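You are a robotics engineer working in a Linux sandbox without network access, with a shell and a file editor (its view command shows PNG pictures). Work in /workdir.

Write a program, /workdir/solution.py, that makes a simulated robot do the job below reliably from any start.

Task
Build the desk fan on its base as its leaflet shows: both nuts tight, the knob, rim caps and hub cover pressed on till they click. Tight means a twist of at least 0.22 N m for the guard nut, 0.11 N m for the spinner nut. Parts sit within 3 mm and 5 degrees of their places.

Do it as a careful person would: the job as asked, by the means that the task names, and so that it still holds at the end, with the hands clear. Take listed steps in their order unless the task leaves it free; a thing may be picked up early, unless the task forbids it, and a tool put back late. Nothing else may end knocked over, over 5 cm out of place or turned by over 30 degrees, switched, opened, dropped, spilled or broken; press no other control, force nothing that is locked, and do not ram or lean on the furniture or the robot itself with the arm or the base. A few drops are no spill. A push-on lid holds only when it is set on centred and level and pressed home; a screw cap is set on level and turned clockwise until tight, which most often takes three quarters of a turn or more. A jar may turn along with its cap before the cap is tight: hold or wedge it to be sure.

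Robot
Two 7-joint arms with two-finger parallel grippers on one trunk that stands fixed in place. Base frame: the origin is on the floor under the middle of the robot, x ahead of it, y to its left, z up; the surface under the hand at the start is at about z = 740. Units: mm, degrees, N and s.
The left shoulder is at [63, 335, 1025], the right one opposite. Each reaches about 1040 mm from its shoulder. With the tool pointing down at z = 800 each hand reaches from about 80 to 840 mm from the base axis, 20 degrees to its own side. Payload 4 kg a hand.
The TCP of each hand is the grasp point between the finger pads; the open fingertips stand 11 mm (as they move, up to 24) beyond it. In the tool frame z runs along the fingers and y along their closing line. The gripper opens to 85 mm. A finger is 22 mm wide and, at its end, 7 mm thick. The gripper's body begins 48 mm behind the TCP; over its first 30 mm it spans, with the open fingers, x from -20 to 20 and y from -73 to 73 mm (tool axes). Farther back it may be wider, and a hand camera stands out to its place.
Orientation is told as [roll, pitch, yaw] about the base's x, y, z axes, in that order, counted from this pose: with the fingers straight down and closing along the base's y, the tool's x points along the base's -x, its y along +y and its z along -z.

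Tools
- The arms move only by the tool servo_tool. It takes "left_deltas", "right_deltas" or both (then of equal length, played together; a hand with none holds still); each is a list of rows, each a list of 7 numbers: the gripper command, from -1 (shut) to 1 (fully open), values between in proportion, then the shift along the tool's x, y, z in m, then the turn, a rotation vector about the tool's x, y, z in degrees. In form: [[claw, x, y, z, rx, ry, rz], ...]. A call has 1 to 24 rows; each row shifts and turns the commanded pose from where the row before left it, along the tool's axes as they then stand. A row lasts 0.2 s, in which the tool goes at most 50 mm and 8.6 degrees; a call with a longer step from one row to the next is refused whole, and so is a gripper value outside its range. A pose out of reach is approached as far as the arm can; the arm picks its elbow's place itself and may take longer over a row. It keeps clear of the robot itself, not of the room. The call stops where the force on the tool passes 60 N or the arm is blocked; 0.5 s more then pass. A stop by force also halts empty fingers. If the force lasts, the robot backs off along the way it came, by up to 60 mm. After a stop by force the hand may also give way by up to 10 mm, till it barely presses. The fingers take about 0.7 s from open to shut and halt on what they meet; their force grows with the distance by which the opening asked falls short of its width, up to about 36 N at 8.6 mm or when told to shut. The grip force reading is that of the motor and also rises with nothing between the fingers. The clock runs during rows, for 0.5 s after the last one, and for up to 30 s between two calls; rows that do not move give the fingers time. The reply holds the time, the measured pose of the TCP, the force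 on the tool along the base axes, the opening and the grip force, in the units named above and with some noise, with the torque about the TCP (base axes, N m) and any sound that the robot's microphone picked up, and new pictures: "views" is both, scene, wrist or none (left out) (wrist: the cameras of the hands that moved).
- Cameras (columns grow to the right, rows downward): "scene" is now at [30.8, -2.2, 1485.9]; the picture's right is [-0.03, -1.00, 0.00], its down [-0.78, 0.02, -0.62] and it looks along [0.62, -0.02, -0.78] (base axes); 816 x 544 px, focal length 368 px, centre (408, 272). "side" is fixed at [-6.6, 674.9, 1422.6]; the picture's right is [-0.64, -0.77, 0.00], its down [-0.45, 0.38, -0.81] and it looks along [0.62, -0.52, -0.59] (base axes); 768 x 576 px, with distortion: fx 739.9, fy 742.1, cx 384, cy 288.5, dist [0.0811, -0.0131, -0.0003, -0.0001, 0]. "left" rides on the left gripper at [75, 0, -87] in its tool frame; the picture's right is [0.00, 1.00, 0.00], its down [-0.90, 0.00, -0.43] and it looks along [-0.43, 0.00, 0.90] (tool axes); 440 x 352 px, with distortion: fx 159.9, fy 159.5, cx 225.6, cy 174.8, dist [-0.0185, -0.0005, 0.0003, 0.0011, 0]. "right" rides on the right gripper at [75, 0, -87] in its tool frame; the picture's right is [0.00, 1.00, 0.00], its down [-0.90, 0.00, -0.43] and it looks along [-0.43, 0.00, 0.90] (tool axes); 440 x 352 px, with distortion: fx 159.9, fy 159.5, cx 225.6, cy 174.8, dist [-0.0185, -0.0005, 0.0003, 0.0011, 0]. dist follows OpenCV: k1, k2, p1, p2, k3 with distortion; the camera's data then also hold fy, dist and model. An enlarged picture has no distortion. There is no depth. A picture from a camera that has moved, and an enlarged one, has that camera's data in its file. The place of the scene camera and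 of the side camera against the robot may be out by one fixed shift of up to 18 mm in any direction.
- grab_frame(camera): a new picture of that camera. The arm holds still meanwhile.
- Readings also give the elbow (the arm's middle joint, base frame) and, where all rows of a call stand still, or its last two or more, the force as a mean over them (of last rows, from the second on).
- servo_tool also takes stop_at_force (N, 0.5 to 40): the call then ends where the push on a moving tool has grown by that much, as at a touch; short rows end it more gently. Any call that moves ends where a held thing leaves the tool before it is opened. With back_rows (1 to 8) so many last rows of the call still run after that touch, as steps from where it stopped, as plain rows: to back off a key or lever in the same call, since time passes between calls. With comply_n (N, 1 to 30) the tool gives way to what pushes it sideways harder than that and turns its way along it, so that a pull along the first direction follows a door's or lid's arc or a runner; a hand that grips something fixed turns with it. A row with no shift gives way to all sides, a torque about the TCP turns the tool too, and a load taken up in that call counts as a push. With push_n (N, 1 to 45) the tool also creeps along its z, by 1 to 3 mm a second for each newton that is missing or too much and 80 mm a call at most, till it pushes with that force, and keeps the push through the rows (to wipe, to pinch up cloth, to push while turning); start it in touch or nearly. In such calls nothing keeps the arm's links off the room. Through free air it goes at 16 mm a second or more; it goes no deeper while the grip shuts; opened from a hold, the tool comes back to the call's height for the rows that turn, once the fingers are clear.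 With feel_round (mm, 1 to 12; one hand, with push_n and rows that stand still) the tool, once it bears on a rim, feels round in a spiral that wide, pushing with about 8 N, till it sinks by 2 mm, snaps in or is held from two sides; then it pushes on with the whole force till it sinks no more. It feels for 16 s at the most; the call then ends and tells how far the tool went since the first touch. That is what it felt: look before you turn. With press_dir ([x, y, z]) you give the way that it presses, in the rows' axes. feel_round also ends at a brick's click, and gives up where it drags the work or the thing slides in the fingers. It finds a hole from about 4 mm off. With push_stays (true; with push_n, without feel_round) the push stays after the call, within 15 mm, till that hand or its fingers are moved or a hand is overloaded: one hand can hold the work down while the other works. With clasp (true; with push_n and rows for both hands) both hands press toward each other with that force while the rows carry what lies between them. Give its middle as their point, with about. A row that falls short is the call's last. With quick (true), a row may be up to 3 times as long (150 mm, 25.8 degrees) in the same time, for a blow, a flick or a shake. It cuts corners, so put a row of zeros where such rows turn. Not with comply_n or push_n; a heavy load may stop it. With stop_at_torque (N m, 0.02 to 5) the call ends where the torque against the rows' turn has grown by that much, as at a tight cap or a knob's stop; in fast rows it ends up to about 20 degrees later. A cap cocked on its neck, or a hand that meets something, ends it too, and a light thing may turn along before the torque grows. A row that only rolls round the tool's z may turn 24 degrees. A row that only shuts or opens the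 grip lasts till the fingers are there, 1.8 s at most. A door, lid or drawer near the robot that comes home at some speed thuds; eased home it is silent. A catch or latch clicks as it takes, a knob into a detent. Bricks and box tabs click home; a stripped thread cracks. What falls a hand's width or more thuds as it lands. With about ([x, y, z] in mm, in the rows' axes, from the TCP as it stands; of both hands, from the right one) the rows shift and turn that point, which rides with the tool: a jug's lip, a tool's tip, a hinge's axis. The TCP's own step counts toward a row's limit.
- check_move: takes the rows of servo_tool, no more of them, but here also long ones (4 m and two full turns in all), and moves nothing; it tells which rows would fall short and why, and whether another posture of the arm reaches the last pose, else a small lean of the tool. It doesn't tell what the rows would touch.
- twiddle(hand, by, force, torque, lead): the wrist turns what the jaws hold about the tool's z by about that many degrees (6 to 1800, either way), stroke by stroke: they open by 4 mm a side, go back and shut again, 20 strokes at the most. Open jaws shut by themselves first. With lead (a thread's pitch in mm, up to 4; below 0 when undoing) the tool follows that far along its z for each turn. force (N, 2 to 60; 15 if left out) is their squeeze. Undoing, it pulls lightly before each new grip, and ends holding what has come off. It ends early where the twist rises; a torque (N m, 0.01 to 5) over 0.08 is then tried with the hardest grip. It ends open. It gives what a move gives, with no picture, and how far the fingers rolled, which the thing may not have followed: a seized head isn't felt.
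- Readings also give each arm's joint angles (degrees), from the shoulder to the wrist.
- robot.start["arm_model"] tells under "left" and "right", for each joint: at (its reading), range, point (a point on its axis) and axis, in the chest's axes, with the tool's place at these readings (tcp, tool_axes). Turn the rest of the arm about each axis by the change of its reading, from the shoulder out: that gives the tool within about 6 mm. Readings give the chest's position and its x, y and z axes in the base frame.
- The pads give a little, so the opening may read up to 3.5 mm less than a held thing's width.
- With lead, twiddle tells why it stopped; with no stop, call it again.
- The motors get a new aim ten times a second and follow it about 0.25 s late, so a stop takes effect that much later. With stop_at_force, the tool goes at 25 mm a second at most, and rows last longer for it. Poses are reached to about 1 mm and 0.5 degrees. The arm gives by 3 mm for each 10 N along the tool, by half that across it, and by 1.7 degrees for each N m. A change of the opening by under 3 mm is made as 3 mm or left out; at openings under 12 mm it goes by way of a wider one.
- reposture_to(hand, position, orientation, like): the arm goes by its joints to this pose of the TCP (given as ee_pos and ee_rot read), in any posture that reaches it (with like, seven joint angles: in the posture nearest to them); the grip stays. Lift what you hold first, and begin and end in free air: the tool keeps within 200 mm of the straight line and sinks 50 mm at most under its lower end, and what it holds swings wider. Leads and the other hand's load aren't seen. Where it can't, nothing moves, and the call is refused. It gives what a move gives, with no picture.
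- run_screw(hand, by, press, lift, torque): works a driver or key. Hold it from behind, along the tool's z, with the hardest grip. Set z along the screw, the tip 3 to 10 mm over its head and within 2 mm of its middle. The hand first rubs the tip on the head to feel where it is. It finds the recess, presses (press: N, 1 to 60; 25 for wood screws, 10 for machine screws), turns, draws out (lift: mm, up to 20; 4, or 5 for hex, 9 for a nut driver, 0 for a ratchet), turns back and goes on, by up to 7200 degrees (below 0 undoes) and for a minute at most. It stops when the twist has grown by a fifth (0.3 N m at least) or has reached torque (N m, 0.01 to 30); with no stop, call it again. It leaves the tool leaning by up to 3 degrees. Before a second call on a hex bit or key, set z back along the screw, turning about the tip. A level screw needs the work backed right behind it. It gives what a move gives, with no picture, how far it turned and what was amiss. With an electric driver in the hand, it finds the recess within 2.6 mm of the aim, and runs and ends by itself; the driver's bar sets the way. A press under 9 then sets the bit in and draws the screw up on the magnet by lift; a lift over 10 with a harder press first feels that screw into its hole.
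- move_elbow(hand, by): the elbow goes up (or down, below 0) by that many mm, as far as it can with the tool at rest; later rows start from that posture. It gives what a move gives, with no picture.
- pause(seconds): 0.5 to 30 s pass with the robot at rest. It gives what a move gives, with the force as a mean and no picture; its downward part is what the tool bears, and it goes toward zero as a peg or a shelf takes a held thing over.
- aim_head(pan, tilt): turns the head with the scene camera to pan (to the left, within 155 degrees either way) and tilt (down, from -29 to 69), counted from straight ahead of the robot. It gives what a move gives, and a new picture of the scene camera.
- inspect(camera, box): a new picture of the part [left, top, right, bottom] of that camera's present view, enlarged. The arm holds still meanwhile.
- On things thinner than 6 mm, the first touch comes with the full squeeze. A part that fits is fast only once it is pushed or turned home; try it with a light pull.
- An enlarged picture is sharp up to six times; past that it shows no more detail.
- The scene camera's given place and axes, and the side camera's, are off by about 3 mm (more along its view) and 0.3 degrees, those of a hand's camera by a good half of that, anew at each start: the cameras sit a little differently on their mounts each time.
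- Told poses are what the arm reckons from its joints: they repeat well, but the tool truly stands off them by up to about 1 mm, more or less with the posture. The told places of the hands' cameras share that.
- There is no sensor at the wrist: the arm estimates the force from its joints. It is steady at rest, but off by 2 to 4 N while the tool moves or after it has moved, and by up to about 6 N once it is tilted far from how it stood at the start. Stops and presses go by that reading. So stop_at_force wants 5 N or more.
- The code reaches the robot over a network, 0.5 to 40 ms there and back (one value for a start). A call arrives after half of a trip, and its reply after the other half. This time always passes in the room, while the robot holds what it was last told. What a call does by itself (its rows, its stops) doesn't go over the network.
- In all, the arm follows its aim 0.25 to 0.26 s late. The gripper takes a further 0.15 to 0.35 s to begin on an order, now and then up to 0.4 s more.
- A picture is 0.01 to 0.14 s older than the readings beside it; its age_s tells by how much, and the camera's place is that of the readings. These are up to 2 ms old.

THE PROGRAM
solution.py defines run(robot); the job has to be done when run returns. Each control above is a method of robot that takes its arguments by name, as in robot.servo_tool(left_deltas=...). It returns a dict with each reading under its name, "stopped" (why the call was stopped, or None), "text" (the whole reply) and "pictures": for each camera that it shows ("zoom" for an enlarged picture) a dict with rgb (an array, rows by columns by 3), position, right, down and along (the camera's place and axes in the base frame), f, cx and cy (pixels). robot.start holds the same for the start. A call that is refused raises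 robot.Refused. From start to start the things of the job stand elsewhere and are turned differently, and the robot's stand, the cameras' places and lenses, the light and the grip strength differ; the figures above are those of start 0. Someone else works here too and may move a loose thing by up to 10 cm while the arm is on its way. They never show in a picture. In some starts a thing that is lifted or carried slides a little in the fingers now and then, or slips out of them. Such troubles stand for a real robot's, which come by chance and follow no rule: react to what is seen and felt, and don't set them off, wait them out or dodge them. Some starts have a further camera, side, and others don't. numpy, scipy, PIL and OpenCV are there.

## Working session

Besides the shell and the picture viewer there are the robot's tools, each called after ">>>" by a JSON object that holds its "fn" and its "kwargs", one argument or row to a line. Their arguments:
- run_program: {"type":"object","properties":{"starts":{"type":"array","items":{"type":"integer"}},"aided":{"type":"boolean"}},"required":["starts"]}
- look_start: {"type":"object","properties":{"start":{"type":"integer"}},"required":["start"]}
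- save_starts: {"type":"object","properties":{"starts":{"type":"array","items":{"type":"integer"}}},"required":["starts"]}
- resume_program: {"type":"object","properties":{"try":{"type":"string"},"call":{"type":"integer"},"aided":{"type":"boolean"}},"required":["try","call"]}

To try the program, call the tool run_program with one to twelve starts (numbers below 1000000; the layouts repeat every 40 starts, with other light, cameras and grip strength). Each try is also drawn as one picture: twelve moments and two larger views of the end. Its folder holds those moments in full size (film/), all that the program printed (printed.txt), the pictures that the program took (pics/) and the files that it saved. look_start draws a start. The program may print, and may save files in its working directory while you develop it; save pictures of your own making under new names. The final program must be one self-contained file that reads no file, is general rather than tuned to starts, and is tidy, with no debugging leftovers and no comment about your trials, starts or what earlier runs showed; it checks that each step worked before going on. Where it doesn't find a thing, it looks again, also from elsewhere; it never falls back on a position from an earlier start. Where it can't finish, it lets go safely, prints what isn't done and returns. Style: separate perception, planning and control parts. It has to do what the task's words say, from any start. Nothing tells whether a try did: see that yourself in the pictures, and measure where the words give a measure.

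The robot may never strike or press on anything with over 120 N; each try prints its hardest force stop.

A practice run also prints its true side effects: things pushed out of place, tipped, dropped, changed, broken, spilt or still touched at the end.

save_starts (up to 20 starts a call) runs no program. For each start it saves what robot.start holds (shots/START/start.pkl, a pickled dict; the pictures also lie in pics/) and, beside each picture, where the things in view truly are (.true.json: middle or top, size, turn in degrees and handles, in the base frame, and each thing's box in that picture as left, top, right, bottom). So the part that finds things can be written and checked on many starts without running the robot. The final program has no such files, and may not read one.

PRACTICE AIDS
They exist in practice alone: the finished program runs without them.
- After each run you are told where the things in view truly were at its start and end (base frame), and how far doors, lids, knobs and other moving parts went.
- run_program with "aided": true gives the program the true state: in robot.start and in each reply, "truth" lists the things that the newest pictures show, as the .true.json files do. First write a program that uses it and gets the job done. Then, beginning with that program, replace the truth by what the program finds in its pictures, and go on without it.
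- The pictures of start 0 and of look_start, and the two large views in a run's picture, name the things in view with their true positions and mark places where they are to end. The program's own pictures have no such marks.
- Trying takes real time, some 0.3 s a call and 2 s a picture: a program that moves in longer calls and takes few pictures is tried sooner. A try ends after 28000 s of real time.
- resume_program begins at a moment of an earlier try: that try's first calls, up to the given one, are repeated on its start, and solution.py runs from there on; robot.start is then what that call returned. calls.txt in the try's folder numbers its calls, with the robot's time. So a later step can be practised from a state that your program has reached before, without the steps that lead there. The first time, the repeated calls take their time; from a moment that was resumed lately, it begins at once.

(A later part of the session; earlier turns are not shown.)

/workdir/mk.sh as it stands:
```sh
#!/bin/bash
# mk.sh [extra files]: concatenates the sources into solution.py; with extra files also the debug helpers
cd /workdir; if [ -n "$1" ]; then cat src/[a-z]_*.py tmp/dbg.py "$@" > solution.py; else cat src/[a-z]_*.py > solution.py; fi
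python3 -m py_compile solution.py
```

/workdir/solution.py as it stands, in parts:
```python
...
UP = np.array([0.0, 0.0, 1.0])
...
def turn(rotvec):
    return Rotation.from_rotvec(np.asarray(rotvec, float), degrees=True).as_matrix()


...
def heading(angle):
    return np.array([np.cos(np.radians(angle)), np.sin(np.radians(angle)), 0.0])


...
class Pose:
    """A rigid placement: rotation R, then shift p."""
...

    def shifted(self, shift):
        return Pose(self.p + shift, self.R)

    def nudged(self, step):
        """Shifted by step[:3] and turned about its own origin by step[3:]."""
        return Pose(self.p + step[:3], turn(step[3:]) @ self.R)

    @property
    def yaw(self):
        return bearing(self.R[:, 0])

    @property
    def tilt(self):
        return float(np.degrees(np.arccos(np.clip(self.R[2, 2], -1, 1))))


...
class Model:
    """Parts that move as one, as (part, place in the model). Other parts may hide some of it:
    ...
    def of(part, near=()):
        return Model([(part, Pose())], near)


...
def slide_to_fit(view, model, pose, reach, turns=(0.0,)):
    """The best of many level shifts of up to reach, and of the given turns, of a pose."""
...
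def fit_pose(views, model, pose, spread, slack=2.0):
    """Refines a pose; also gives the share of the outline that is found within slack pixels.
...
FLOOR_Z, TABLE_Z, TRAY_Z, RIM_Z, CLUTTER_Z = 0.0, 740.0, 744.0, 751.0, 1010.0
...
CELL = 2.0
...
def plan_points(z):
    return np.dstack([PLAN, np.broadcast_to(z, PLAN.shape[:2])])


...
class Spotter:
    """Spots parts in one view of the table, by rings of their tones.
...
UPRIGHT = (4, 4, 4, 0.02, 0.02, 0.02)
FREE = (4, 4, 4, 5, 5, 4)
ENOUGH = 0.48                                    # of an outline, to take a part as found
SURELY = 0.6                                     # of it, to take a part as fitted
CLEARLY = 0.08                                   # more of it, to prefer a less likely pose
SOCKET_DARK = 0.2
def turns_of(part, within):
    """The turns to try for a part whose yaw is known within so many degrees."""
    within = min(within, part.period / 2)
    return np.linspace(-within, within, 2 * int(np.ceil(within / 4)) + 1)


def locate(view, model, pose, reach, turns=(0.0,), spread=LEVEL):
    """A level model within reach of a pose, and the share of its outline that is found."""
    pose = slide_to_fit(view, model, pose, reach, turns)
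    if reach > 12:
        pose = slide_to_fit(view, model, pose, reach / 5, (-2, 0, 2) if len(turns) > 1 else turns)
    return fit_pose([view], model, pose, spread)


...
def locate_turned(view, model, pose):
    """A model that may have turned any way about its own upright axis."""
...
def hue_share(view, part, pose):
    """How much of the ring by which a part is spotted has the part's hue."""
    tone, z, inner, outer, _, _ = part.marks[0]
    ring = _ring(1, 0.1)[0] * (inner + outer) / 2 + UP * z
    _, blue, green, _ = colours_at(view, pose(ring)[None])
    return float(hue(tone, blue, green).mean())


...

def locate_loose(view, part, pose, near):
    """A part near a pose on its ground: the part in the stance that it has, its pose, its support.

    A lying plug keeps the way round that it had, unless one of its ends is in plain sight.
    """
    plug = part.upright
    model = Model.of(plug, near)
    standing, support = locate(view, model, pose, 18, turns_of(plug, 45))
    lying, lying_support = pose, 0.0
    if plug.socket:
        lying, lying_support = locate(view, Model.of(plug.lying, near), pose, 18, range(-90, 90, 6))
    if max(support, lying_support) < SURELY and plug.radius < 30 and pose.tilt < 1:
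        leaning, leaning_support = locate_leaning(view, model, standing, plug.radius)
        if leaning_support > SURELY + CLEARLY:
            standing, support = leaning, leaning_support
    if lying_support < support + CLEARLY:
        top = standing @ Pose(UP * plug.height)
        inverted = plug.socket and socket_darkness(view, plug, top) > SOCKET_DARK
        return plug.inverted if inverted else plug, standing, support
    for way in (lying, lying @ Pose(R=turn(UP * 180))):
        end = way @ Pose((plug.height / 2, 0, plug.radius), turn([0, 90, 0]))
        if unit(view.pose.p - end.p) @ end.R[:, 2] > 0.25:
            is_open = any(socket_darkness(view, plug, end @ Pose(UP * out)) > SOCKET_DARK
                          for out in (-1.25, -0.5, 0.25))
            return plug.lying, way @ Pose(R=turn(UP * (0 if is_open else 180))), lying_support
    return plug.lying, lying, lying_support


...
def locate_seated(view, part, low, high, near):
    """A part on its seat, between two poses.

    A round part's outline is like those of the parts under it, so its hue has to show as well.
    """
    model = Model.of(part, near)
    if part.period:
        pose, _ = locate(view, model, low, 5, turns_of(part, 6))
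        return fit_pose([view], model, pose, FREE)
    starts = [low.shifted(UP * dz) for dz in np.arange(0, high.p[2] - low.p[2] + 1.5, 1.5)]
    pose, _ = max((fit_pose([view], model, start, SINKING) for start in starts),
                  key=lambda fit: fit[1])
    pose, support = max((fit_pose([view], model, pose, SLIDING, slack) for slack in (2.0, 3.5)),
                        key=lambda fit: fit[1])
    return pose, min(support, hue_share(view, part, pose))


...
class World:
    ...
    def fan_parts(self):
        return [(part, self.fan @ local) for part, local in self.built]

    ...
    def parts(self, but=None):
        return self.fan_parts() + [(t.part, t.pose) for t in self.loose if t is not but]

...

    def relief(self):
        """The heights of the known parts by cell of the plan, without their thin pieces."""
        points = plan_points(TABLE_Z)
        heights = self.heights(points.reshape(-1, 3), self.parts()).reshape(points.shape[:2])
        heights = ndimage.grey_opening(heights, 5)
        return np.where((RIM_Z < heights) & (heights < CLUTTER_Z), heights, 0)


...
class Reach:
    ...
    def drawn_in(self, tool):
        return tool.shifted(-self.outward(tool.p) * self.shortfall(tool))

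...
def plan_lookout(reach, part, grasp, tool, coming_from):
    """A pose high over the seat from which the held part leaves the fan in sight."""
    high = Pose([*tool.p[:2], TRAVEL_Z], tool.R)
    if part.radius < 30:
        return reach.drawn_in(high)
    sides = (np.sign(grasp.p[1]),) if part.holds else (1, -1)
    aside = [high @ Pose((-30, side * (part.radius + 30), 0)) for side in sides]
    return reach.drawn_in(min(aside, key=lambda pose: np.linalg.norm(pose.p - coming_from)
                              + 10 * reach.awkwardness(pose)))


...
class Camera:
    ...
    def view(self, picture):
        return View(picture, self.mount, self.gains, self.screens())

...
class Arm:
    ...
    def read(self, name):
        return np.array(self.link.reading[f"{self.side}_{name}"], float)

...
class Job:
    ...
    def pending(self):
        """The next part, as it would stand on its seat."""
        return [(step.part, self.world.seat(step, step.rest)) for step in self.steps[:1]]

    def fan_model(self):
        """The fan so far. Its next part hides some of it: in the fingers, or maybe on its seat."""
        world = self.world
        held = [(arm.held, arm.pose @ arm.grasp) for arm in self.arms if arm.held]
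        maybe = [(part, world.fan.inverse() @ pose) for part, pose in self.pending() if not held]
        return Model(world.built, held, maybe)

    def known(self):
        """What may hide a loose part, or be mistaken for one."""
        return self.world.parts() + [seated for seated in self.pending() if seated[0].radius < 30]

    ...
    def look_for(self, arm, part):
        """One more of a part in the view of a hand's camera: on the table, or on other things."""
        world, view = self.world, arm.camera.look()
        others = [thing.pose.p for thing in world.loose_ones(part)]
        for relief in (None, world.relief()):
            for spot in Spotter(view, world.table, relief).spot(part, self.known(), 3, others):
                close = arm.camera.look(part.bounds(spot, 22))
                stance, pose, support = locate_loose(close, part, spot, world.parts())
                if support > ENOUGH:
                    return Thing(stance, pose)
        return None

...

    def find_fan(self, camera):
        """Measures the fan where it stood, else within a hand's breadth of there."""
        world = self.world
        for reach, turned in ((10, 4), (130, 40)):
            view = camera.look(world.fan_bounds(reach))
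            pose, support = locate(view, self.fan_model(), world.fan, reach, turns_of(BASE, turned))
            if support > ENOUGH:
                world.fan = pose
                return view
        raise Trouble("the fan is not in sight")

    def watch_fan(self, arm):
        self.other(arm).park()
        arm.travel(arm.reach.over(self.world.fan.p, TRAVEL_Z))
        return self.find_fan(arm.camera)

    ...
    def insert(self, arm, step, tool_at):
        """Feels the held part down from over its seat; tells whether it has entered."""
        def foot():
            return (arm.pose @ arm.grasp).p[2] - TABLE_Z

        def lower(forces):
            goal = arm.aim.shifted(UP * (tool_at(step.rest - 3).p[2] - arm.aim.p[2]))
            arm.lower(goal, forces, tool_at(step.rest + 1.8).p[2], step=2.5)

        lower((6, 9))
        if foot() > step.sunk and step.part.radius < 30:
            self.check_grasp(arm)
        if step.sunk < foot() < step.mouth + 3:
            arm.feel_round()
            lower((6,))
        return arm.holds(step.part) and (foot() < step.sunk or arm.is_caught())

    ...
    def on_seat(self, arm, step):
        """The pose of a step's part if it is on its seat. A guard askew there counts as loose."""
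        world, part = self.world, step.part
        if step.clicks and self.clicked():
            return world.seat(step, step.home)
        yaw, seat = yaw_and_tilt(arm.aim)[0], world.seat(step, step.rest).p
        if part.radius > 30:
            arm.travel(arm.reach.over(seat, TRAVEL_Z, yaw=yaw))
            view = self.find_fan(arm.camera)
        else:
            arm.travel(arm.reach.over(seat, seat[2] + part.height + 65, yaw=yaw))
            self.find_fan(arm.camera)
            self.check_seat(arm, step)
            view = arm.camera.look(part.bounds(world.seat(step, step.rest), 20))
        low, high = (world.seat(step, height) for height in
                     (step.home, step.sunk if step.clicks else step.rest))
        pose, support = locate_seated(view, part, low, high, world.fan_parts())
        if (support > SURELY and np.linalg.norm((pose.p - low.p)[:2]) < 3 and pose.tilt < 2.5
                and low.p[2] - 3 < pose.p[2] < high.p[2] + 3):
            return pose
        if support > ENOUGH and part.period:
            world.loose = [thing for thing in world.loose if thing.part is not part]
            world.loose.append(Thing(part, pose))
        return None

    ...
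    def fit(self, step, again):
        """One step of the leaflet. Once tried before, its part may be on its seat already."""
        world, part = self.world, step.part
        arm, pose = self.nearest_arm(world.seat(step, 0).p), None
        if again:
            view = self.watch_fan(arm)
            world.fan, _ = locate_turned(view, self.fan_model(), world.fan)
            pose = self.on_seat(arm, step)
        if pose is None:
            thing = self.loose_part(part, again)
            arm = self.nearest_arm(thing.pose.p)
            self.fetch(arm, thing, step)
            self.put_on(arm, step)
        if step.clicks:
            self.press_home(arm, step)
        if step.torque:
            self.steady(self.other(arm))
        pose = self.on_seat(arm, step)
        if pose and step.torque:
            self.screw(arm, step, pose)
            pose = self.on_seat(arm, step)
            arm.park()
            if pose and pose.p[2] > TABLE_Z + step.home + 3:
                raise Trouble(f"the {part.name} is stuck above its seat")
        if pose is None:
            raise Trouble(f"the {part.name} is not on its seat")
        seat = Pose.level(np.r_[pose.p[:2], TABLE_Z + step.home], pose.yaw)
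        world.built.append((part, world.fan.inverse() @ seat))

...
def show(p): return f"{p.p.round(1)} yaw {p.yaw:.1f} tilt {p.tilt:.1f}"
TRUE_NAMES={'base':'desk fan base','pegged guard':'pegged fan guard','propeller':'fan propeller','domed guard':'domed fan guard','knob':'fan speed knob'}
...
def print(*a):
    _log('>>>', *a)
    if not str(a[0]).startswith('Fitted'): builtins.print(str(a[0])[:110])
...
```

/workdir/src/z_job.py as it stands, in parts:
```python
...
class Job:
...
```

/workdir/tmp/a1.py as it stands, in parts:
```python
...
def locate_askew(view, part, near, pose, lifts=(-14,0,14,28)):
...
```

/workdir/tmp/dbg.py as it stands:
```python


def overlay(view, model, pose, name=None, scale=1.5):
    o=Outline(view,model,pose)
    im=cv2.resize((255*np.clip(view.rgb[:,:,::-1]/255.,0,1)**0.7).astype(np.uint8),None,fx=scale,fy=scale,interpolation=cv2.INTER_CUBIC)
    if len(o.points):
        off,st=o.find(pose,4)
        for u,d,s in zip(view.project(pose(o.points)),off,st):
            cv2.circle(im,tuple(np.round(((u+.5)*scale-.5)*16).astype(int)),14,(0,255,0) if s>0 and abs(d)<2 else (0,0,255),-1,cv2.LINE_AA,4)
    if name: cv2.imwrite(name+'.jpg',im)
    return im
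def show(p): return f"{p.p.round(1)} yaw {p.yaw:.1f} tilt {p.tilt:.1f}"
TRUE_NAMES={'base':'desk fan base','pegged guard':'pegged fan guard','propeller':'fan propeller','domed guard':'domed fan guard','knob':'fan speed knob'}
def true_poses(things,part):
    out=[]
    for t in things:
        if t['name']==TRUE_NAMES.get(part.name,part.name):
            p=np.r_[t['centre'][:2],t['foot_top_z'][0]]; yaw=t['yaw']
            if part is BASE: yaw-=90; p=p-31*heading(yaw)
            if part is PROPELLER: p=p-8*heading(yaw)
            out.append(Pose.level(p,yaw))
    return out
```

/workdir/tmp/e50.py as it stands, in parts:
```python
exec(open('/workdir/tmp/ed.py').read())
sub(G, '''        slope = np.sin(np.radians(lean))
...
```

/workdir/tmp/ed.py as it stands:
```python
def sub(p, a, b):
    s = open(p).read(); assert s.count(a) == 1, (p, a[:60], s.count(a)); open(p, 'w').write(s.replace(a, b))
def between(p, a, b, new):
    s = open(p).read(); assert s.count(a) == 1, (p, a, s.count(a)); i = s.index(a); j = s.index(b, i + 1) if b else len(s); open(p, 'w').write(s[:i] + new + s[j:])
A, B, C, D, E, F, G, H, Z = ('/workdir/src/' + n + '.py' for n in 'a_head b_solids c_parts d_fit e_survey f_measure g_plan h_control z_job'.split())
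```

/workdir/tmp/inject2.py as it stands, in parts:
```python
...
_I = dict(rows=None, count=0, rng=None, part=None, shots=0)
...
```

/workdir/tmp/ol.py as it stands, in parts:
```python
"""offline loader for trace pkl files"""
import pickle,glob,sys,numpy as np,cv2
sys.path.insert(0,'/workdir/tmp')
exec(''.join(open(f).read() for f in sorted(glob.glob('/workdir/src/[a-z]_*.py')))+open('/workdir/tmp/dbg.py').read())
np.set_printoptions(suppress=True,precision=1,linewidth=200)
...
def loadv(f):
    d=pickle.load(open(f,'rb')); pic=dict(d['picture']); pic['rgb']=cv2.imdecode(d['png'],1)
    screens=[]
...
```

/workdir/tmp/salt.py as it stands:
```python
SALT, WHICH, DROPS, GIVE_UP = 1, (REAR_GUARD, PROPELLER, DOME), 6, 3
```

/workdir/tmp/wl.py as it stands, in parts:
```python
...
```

```bash
cd /workdir && cat > tmp/e51.py <<'EOF'
exec(open('/workdir/tmp/ed.py').read())
sub(C,'''    @property
    def fallen(self):
''','''    @property
    def is_big(self):
        return self.radius > 30

    @property
    def fallen(self):
''')
sub(F,'''FREE = (4, 4, 4, 5, 5, 4)
''','''FREE = (4, 4, 4, 5, 5, 4)
ROCKING = (10, 10, 10, 10, 10, 0.02)
''')
sub(F,'''CLEARLY = 0.08 ''','''PLAINLY = 0.75                                   # of it, to try no other pose
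CLEARLY = 0.08 ''')
sub(F,'''def locate_loose(view, part, pose, near):
    """A part near a pose on its ground: the part in the stance that it has, its pose, its support.

    A lying plug keeps the way round that it had, unless one of its ends is in plain sight.
    """
    plug = part.upright
    model = Model.of(plug, near)
    standing, support = locate(view, model, pose, 18, turns_of(plug, 45))
    lying, lying_support = pose, 0.0
''','''def locate_askew(view, part, pose, near):
    """A big part near a pose that may lean on other things, or lie on top of them.

    Among so many poses some fit by chance, so a fit that is not sure counts as none.
    """
    model, sight = Model.of(part, near), view.pose.p - pose.p
    leans = [np.zeros(3)] + [heading(direction) * 18 for direction in range(0, 360, 60)]
    fits = []
    for lift, lean in itertools.product((-28, -14, 0, 14, 28), leans):
        start = Pose(pose.p + sight * lift / sight[2], turn(lean) @ turn(UP * pose.yaw))
        start, _ = fit_pose([view], model, slide_to_fit(view, model, start, 24), ROCKING, 4)
        if start.p[2] > TABLE_Z - 8:
            fits.append(fit_pose([view], model, start, ROCKING))
    fits = [locate(view, model, start, 5, turns_of(part, 45), FREE)
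            for start, _ in sorted(fits, key=lambda fit: -fit[1])[:3]]
    fits = [fit for fit in fits if min(fit[1], hue_share(view, part, fit[0])) > SURELY]
    return max([(pose, 0.0)] + fits, key=lambda fit: fit[1])


def locate_loose(view, part, pose, near):
    """A part near a pose on its ground: the part in the stance that it has, its pose, its support.

    A lying plug keeps the way round that it had, unless one of its ends is in plain sight.
    """
    plug = part.upright
    model = Model.of(plug, near)
    standing, support = locate(view, model, pose, 18, turns_of(plug, 45))
    if part.is_big:
        if support < PLAINLY or pose.p[2] > TRAY_Z:
            standing, support = locate_askew(view, part, pose, near)
        return part, standing, support
    lying, lying_support = pose, 0.0
''')
sub(F,'SURELY and plug.radius < 30 and pose.tilt < 1:','SURELY and pose.tilt < 1:')
sub(F,'''        pose, _ = locate(view, model, low, 5, turns_of(part, 6))
        return fit_pose([view], model, pose, FREE)
''','''        pose, _ = locate(view, model, low, 5, turns_of(part, 6))
        pose, support = fit_pose([view], model, pose, FREE)
        if support > SURELY:
            return pose, support
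        return locate_askew(view, part, low.shifted(UP * 20), near)
''')
sub(G,'''    def relief(self):
        """The heights of the known parts by cell of the plan, without their thin pieces."""
        points = plan_points(TABLE_Z)
        heights = self.heights(points.reshape(-1, 3), self.parts()).reshape(points.shape[:2])
        heights = ndimage.grey_opening(heights, 5)
        return np.where((RIM_Z < heights) & (heights < CLUTTER_Z), heights, 0)
''','''    def relief(self, part):
        """The heights at which a part would lie on the known ones, by cell of the plan."""
        points = plan_points(TABLE_Z)
        heights = self.heights(points.reshape(-1, 3), self.parts()).reshape(points.shape[:2])
        heights = ndimage.grey_opening(heights, 5)
        heights = np.where((RIM_Z < heights) & (heights < CLUTTER_Z), heights, 0)
        return ndimage.grey_dilation(heights, int(1.4 * part.radius / CELL) if part.is_big else 1)
''')
sub(G,'    if part.radius < 30:\n        return reach.drawn_in(high)','    if not part.is_big:\n        return reach.drawn_in(high)')
sub(Z,'if seated[0].radius < 30]','if not seated[0].is_big]')
sub(Z,'and step.part.radius < 30:','and not step.part.is_big:')
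sub(Z,'''            if part.radius < 30:
                arm.travel''','''            if not part.is_big:
                arm.travel''')
sub(Z,'''            if part.radius < 30:
                self.check_seat''','''            if not part.is_big:
                self.check_seat''')
sub(Z,'        if part.radius > 30:\n','        if part.is_big:\n')
sub(Z,'''        for relief in (None, world.relief()):
            for spot in Spotter(view, world.table, relief).spot(part, self.known(), 3, others):
''','''        known = [] if part.is_big else self.known()
        for relief in (None, world.relief(part)):
            for spot in Spotter(view, world.table, relief).spot(part, known, 3, others):
''')
sub(Z,'''    def find_fan(self, camera):
        """Measures the fan where it stood, else within a hand's breadth of there."""
''','''    def is_covered(self, view):
        """Whether a guard that is still to be fitted lies askew on the fan, and hides it."""
        return not any(arm.held for arm in self.arms) and any(
            locate_seated(view, part, seat, seat, self.world.fan_parts())[1] > SURELY
            for part, seat in self.pending() if part.period)

    def find_fan(self, camera):
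        """Measures the fan where it stood, else within a hand's breadth of there."""
''')
sub(Z,'''                world.fan = pose
                return view
        raise''','''                world.fan = pose
            if support > ENOUGH or self.is_covered(view):
                return view
        raise''')
sub(Z,'''            view = self.watch_fan(arm)
            world.fan, _ = locate_turned(view, self.fan_model(), world.fan)
''','''            view = self.watch_fan(arm)
            if step.torque:
                world.fan, _ = locate_turned(view, self.fan_model(), world.fan)
''')
sub(Z,'''        if support > ENOUGH and part.period:
''','''        if support > SURELY and part.period:
''')
EOF
python3 tmp/e51.py && ./mk.sh && grep -n "radius < 30\|radius > 30" solution.py; cat > tmp/a3.py <<'EOF'
exec(open('/workdir/tmp/wl.py').read())
import time
for f in sys.argv[1:]:
    d=loadv(f); part=d['part']; t0=time.process_time()
    tr=[t for t in d['truth'] or [] if t['name']==TRUE_NAMES[part.name]]
    if 'seated' in f: pose,s=locate_seated(d['view'],part,d['start'],d['start'],d['near'])
    else: _,pose,s=locate_loose(d['view'],part,d['start'],d['near'])
    print(f[5:-4],'start',d['start'].p,f"old {d['support']:.2f} | new",show(pose),f's {s:.2f} hue {hue_share(d["view"],part,pose):.2f}',*([pose(UP*part.height/2)-tr[0]['centre'],tr[0]['tilt']] if tr and s else []),f'{time.process_time()-t0:.0f}s',flush=True)
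EOF
(python3 tmp/a3.py $(ls runs/054_start0/o0[3-4]*_locate_loose_prop*.pkl | head -10) $(ls runs/054_start4/o0[2-3]*_locate_{loose,seated}_peg*.pkl | head -9) runs/054_start12/o01[7-9]*peg*.pkl runs/054_start12/o020*.pkl > tmp/o1.txt &  python3 tmp/a3.py $(ls runs/054_start15/o0[4-5]*_locate_{loose,seated}_dom*.pkl | head -11) $(ls runs/054_start7/o0[3-9]*_locate_{loose,seated}_dom*.pkl | head -10) > tmp/o2.txt; wait); cat tmp/o1.txt tmp/o2.txt
```

```text
260:        return self.radius > 30
054_start0/o034_locate_loose_propeller start [542. -92. 744.] old 0.10 | new [542. -92. 744.] yaw 0.0 tilt 0.0 s 0.00 hue 1.00 1s
054_start0/o035_locate_loose_propeller start [538.  -42.  840.8] old 0.42 | new [523.5 -15.9 863.3] yaw 0.4 tilt 15.2 s 0.95 hue 1.00 [-3.9  7.1 -2.2] 15 1s
054_start0/o036_locate_loose_propeller start [432. -70. 740.] old 0.52 | new [432. -70. 740.] yaw 0.0 tilt 0.0 s 0.00 hue 1.00 1s
054_start0/o037_locate_loose_propeller start [414.1 -69.3 740. ] old 0.21 | new [414.1 -69.3 740. ] yaw -0.0 tilt 0.0 s 0.00 hue 0.00 1s
054_start0/o043_locate_loose_propeller start [542. -92. 744.] old 0.10 | new [542. -92. 744.] yaw 0.0 tilt 0.0 s 0.00 hue 1.00 1s
054_start0/o044_locate_loose_propeller start [536.  -40.  840.8] old 0.36 | new [523.3 -15.4 863.3] yaw 1.0 tilt 15.0 s 0.95 hue 1.00 [-4.   7.5 -2.2] 15 1s
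054_start0/o045_locate_loose_propeller start [432. -68. 740.] old 0.28 | new [432. -68. 740.] yaw 0.0 tilt 0.0 s 0.00 hue 1.00 1s
054_start0/o046_locate_loose_propeller start [ 572. -144.  744.] old 0.15 | new [ 572. -144.  744.] yaw 0.0 tilt 0.0 s 0.00 hue 1.00 1s
054_start0/o047_locate_loose_propeller start [ 566. -118.  744.] old 0.21 | new [ 566. -118.  744.] yaw 0.0 tilt 0.0 s 0.00 hue 1.00 1s
054_start0/o048_locate_loose_propeller start [526.   -6.  840.8] old 0.39 | new [523.4 -16.6 861.8] yaw 2.5 tilt 15.4 s 1.00 hue 1.00 [-3.9  6.4 -3.7] 15 1s
054_start4/o021_locate_seated_pegged_guard start [513.7  24.4 840.2] old 0.05 | new [513.7  24.4 860.2] yaw -167.7 tilt 0.0 s 0.00 hue 0.13 8s
054_start4/o022_locate_loose_pegged_guard start [618.  96. 740.] old 0.35 | new [616.3  98.3 756.1] yaw 20.2 tilt 14.0 s 0.96 hue 0.94 [ 0.6 -1.3  1.3] 14 7s
054_start4/o027_locate_seated_pegged_guard start [513.3  24.4 840.2] old 0.05 | new [513.3  24.4 860.2] yaw -167.6 tilt 0.0 s 0.00 hue 0.10 8s
054_start4/o028_locate_loose_pegged_guard start [616. 106. 740.] old 0.41 | new [616.1  98.  755.9] yaw 20.3 tilt 14.4 s 0.96 hue 0.98 [ 0.7 -1.7  1. ] 14 6s
054_start4/o029_locate_loose_pegged_guard start [618. 106. 740.] old 0.40 | new [616.1  98.  755.8] yaw 20.3 tilt 14.3 s 0.95 hue 0.98 [ 0.6 -1.7  1. ] 14 6s
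054_start4/o030_locate_loose_pegged_guard start [622.  98. 740.] old 0.44 | new [617.1  97.4 755.2] yaw 20.1 tilt 14.2 s 0.95 hue 0.95 [ 1.4 -2.1  0.4] 14 6s
054_start4/o031_locate_loose_pegged_guard start [622.  98. 740.] old 0.44 | new [617.1  97.4 755.2] yaw 20.0 tilt 14.2 s 0.96 hue 0.95 [ 1.4 -2.2  0.5] 14 6s
054_start4/o032_locate_loose_pegged_guard start [620. 106. 740.] old 0.34 | new [617.3  98.5 755.9] yaw 20.2 tilt 13.6 s 0.95 hue 0.99 [ 1.5 -1.3  1.2] 14 7s
054_start4/o033_locate_loose_pegged_guard start [622. 106. 740.] old 0.33 | new [617.2  98.5 756. ] yaw 20.2 tilt 13.6 s 0.94 hue 0.99 [ 1.4 -1.3  1.3] 14 7s
054_start12/o017_locate_seated_pegged_guard start [486.4  50.1 840.2] old 0.06 | new [486.4  50.1 860.2] yaw 179.6 tilt 0.0 s 0.00 hue 0.05 8s
054_start12/o018_locate_loose_pegged_guard start [ 418. -100.  740.] old 0.63 | new [421.8 -97.3 747.5] yaw -23.6 tilt 5.9 s 0.91 hue 0.97 [ 0.2 -0.7  0.4] 7 6s
054_start12/o019_locate_loose_pegged_guard start [ 419.4 -100.   740. ] old 0.51 | new [421.8 -99.1 747.6] yaw -23.8 tilt 6.7 s 0.92 hue 0.99 [-0.1 -2.1  0.4] 7 7s
054_start12/o020_locate_loose_pegged_guard start [421.7 -99.9 740. ] old 0.46 | new [421.7 -98.3 748.3] yaw -23.8 tilt 6.2 s 0.88 hue 0.78 [ 0.  -1.5  1.1] 7 6s
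054_start15/o044_locate_seated_domed_guard start [451.4  50.3 876.2] old 0.30 | new [451.4  50.3 896.2] yaw -32.7 tilt 0.0 s 0.00 hue 0.98 4s
054_start15/o045_locate_loose_domed_guard start [610.   6. 740.] old 0.35 | new [610.   6. 740.] yaw 0.0 tilt 0.0 s 0.00 hue 0.84 6s
054_start15/o046_locate_loose_domed_guard start [612.   6. 740.] old 0.34 | new [612.   6. 740.] yaw 0.0 tilt 0.0 s 0.00 hue 0.83 6s
054_start15/o047_locate_loose_domed_guard start [ 592. -122.  740.] old 0.41 | new [ 592. -122.  740.] yaw 0.0 tilt 0.0 s 0.00 hue 1.00 6s
054_start15/o048_locate_loose_domed_guard start [ 592. -122.  740.] old 0.43 | new [ 592. -122.  740.] yaw 0.0 tilt 0.0 s 0.00 hue 1.00 6s
054_start15/o049_locate_loose_domed_guard start [672. -12. 740.] old 0.46 | new [672. -12. 740.] yaw 0.0 tilt 0.0 s 0.00 hue 0.99 6s
054_start15/o050_locate_loose_domed_guard start [630. -70. 740.] old 0.38 | new [630. -70. 740.] yaw 0.0 tilt 0.0 s 0.00 hue 0.90 6s
054_start15/o051_locate_loose_domed_guard start [812. 154. 740.] old 0.24 | new [812. 154. 740.] yaw 0.0 tilt 0.0 s 0.00 hue 1.00 5s
054_start15/o052_locate_loose_domed_guard start [670. -12. 740.] old 0.46 | new [670. -12. 740.] yaw 0.0 tilt 0.0 s 0.00 hue 0.91 6s
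054_start15/o053_locate_loose_domed_guard start [812. 154. 740.] old 0.23 | new [812. 154. 740.] yaw 0.0 tilt 0.0 s 0.00 hue 1.00 5s
054_start15/o054_locate_loose_domed_guard start [630. -70. 740.] old 0.37 | new [630. -70. 740.] yaw 0.0 tilt 0.0 s 0.00 hue 0.90 6s
054_start7/o031_locate_loose_domed_guard start [ 652. -288.  744.] old 0.87 | new [ 650.8 -280.8  744. ] yaw 4.2 tilt 0.0 s 0.87 hue 1.00 [-0.2  0.2  0.5] 0 1s
054_start7/o032_locate_loose_domed_guard start [ 650.8 -280.8  744. ] old 0.86 | new [ 651.4 -280.8  744.8] yaw 4.3 tilt 0.3 s 0.84 hue 1.00 [0.5 0.3 1.3] 0 5s
054_start7/o047_locate_seated_domed_guard start [499.2  34.  876.2] old 0.21 | new [499.2  34.  896.2] yaw 166.6 tilt 0.0 s 0.00 hue 0.89 7s
054_start7/o048_locate_loose_domed_guard start [694.  82. 740.] old 0.09 | new [694.  82. 740.] yaw 0.0 tilt 0.0 s 0.00 hue 1.00 5s
054_start7/o049_locate_loose_domed_guard start [694.  82. 740.] old 0.08 | new [694.  82. 740.] yaw 0.0 tilt 0.0 s 0.00 hue 1.00 5s
054_start7/o050_locate_loose_domed_guard start [390. 256. 740.] old 0.08 | new [390. 256. 740.] yaw 0.0 tilt 0.0 s 0.00 hue 0.76 6s
054_start7/o051_locate_loose_domed_guard start [308. 264. 740.] old 0.06 | new [308. 264. 740.] yaw 0.0 tilt 0.0 s 0.00 hue 0.79 5s
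054_start7/o052_locate_loose_domed_guard start [392. 316. 740.] old 0.04 | new [392. 316. 740.] yaw 0.0 tilt 0.0 s 0.00 hue 0.87 6s
054_start7/o053_locate_loose_domed_guard start [390. 256. 740.] old 0.08 | new [390. 256. 740.] yaw 0.0 tilt 0.0 s 0.00 hue 0.76 6s
054_start7/o054_locate_loose_domed_guard start [308. 264. 740.] old 0.06 | new [308. 264. 740.] yaw 0.0 tilt 0.0 s 0.00 hue 0.79 5s
```

```bash
cd /workdir && python3 - <<'EOF'
exec(open('/workdir/tmp/ed.py').read())
sub(F,'pose.p[2] > TRAY_Z:','pose.p[2] > TRAY_Z + 1:')
s=open('tmp/inject2.py').read()
s+='''
_pending0, _fit00 = Job.pending, Job.fit
def _fit2(self, *a):
    _I['fitting'] = True; return _fit00(self, *a)
Job.fit = _fit2
Job.pending = lambda self: _pending0(self) if _I.get('fitting') else []
'''
open('tmp/inject2.py','w').write(s)
EOF
./mk.sh tmp/trace.py tmp/inject2.py tmp/salt.py; cp -r src bak/src_055
```

```text
(no output)
```

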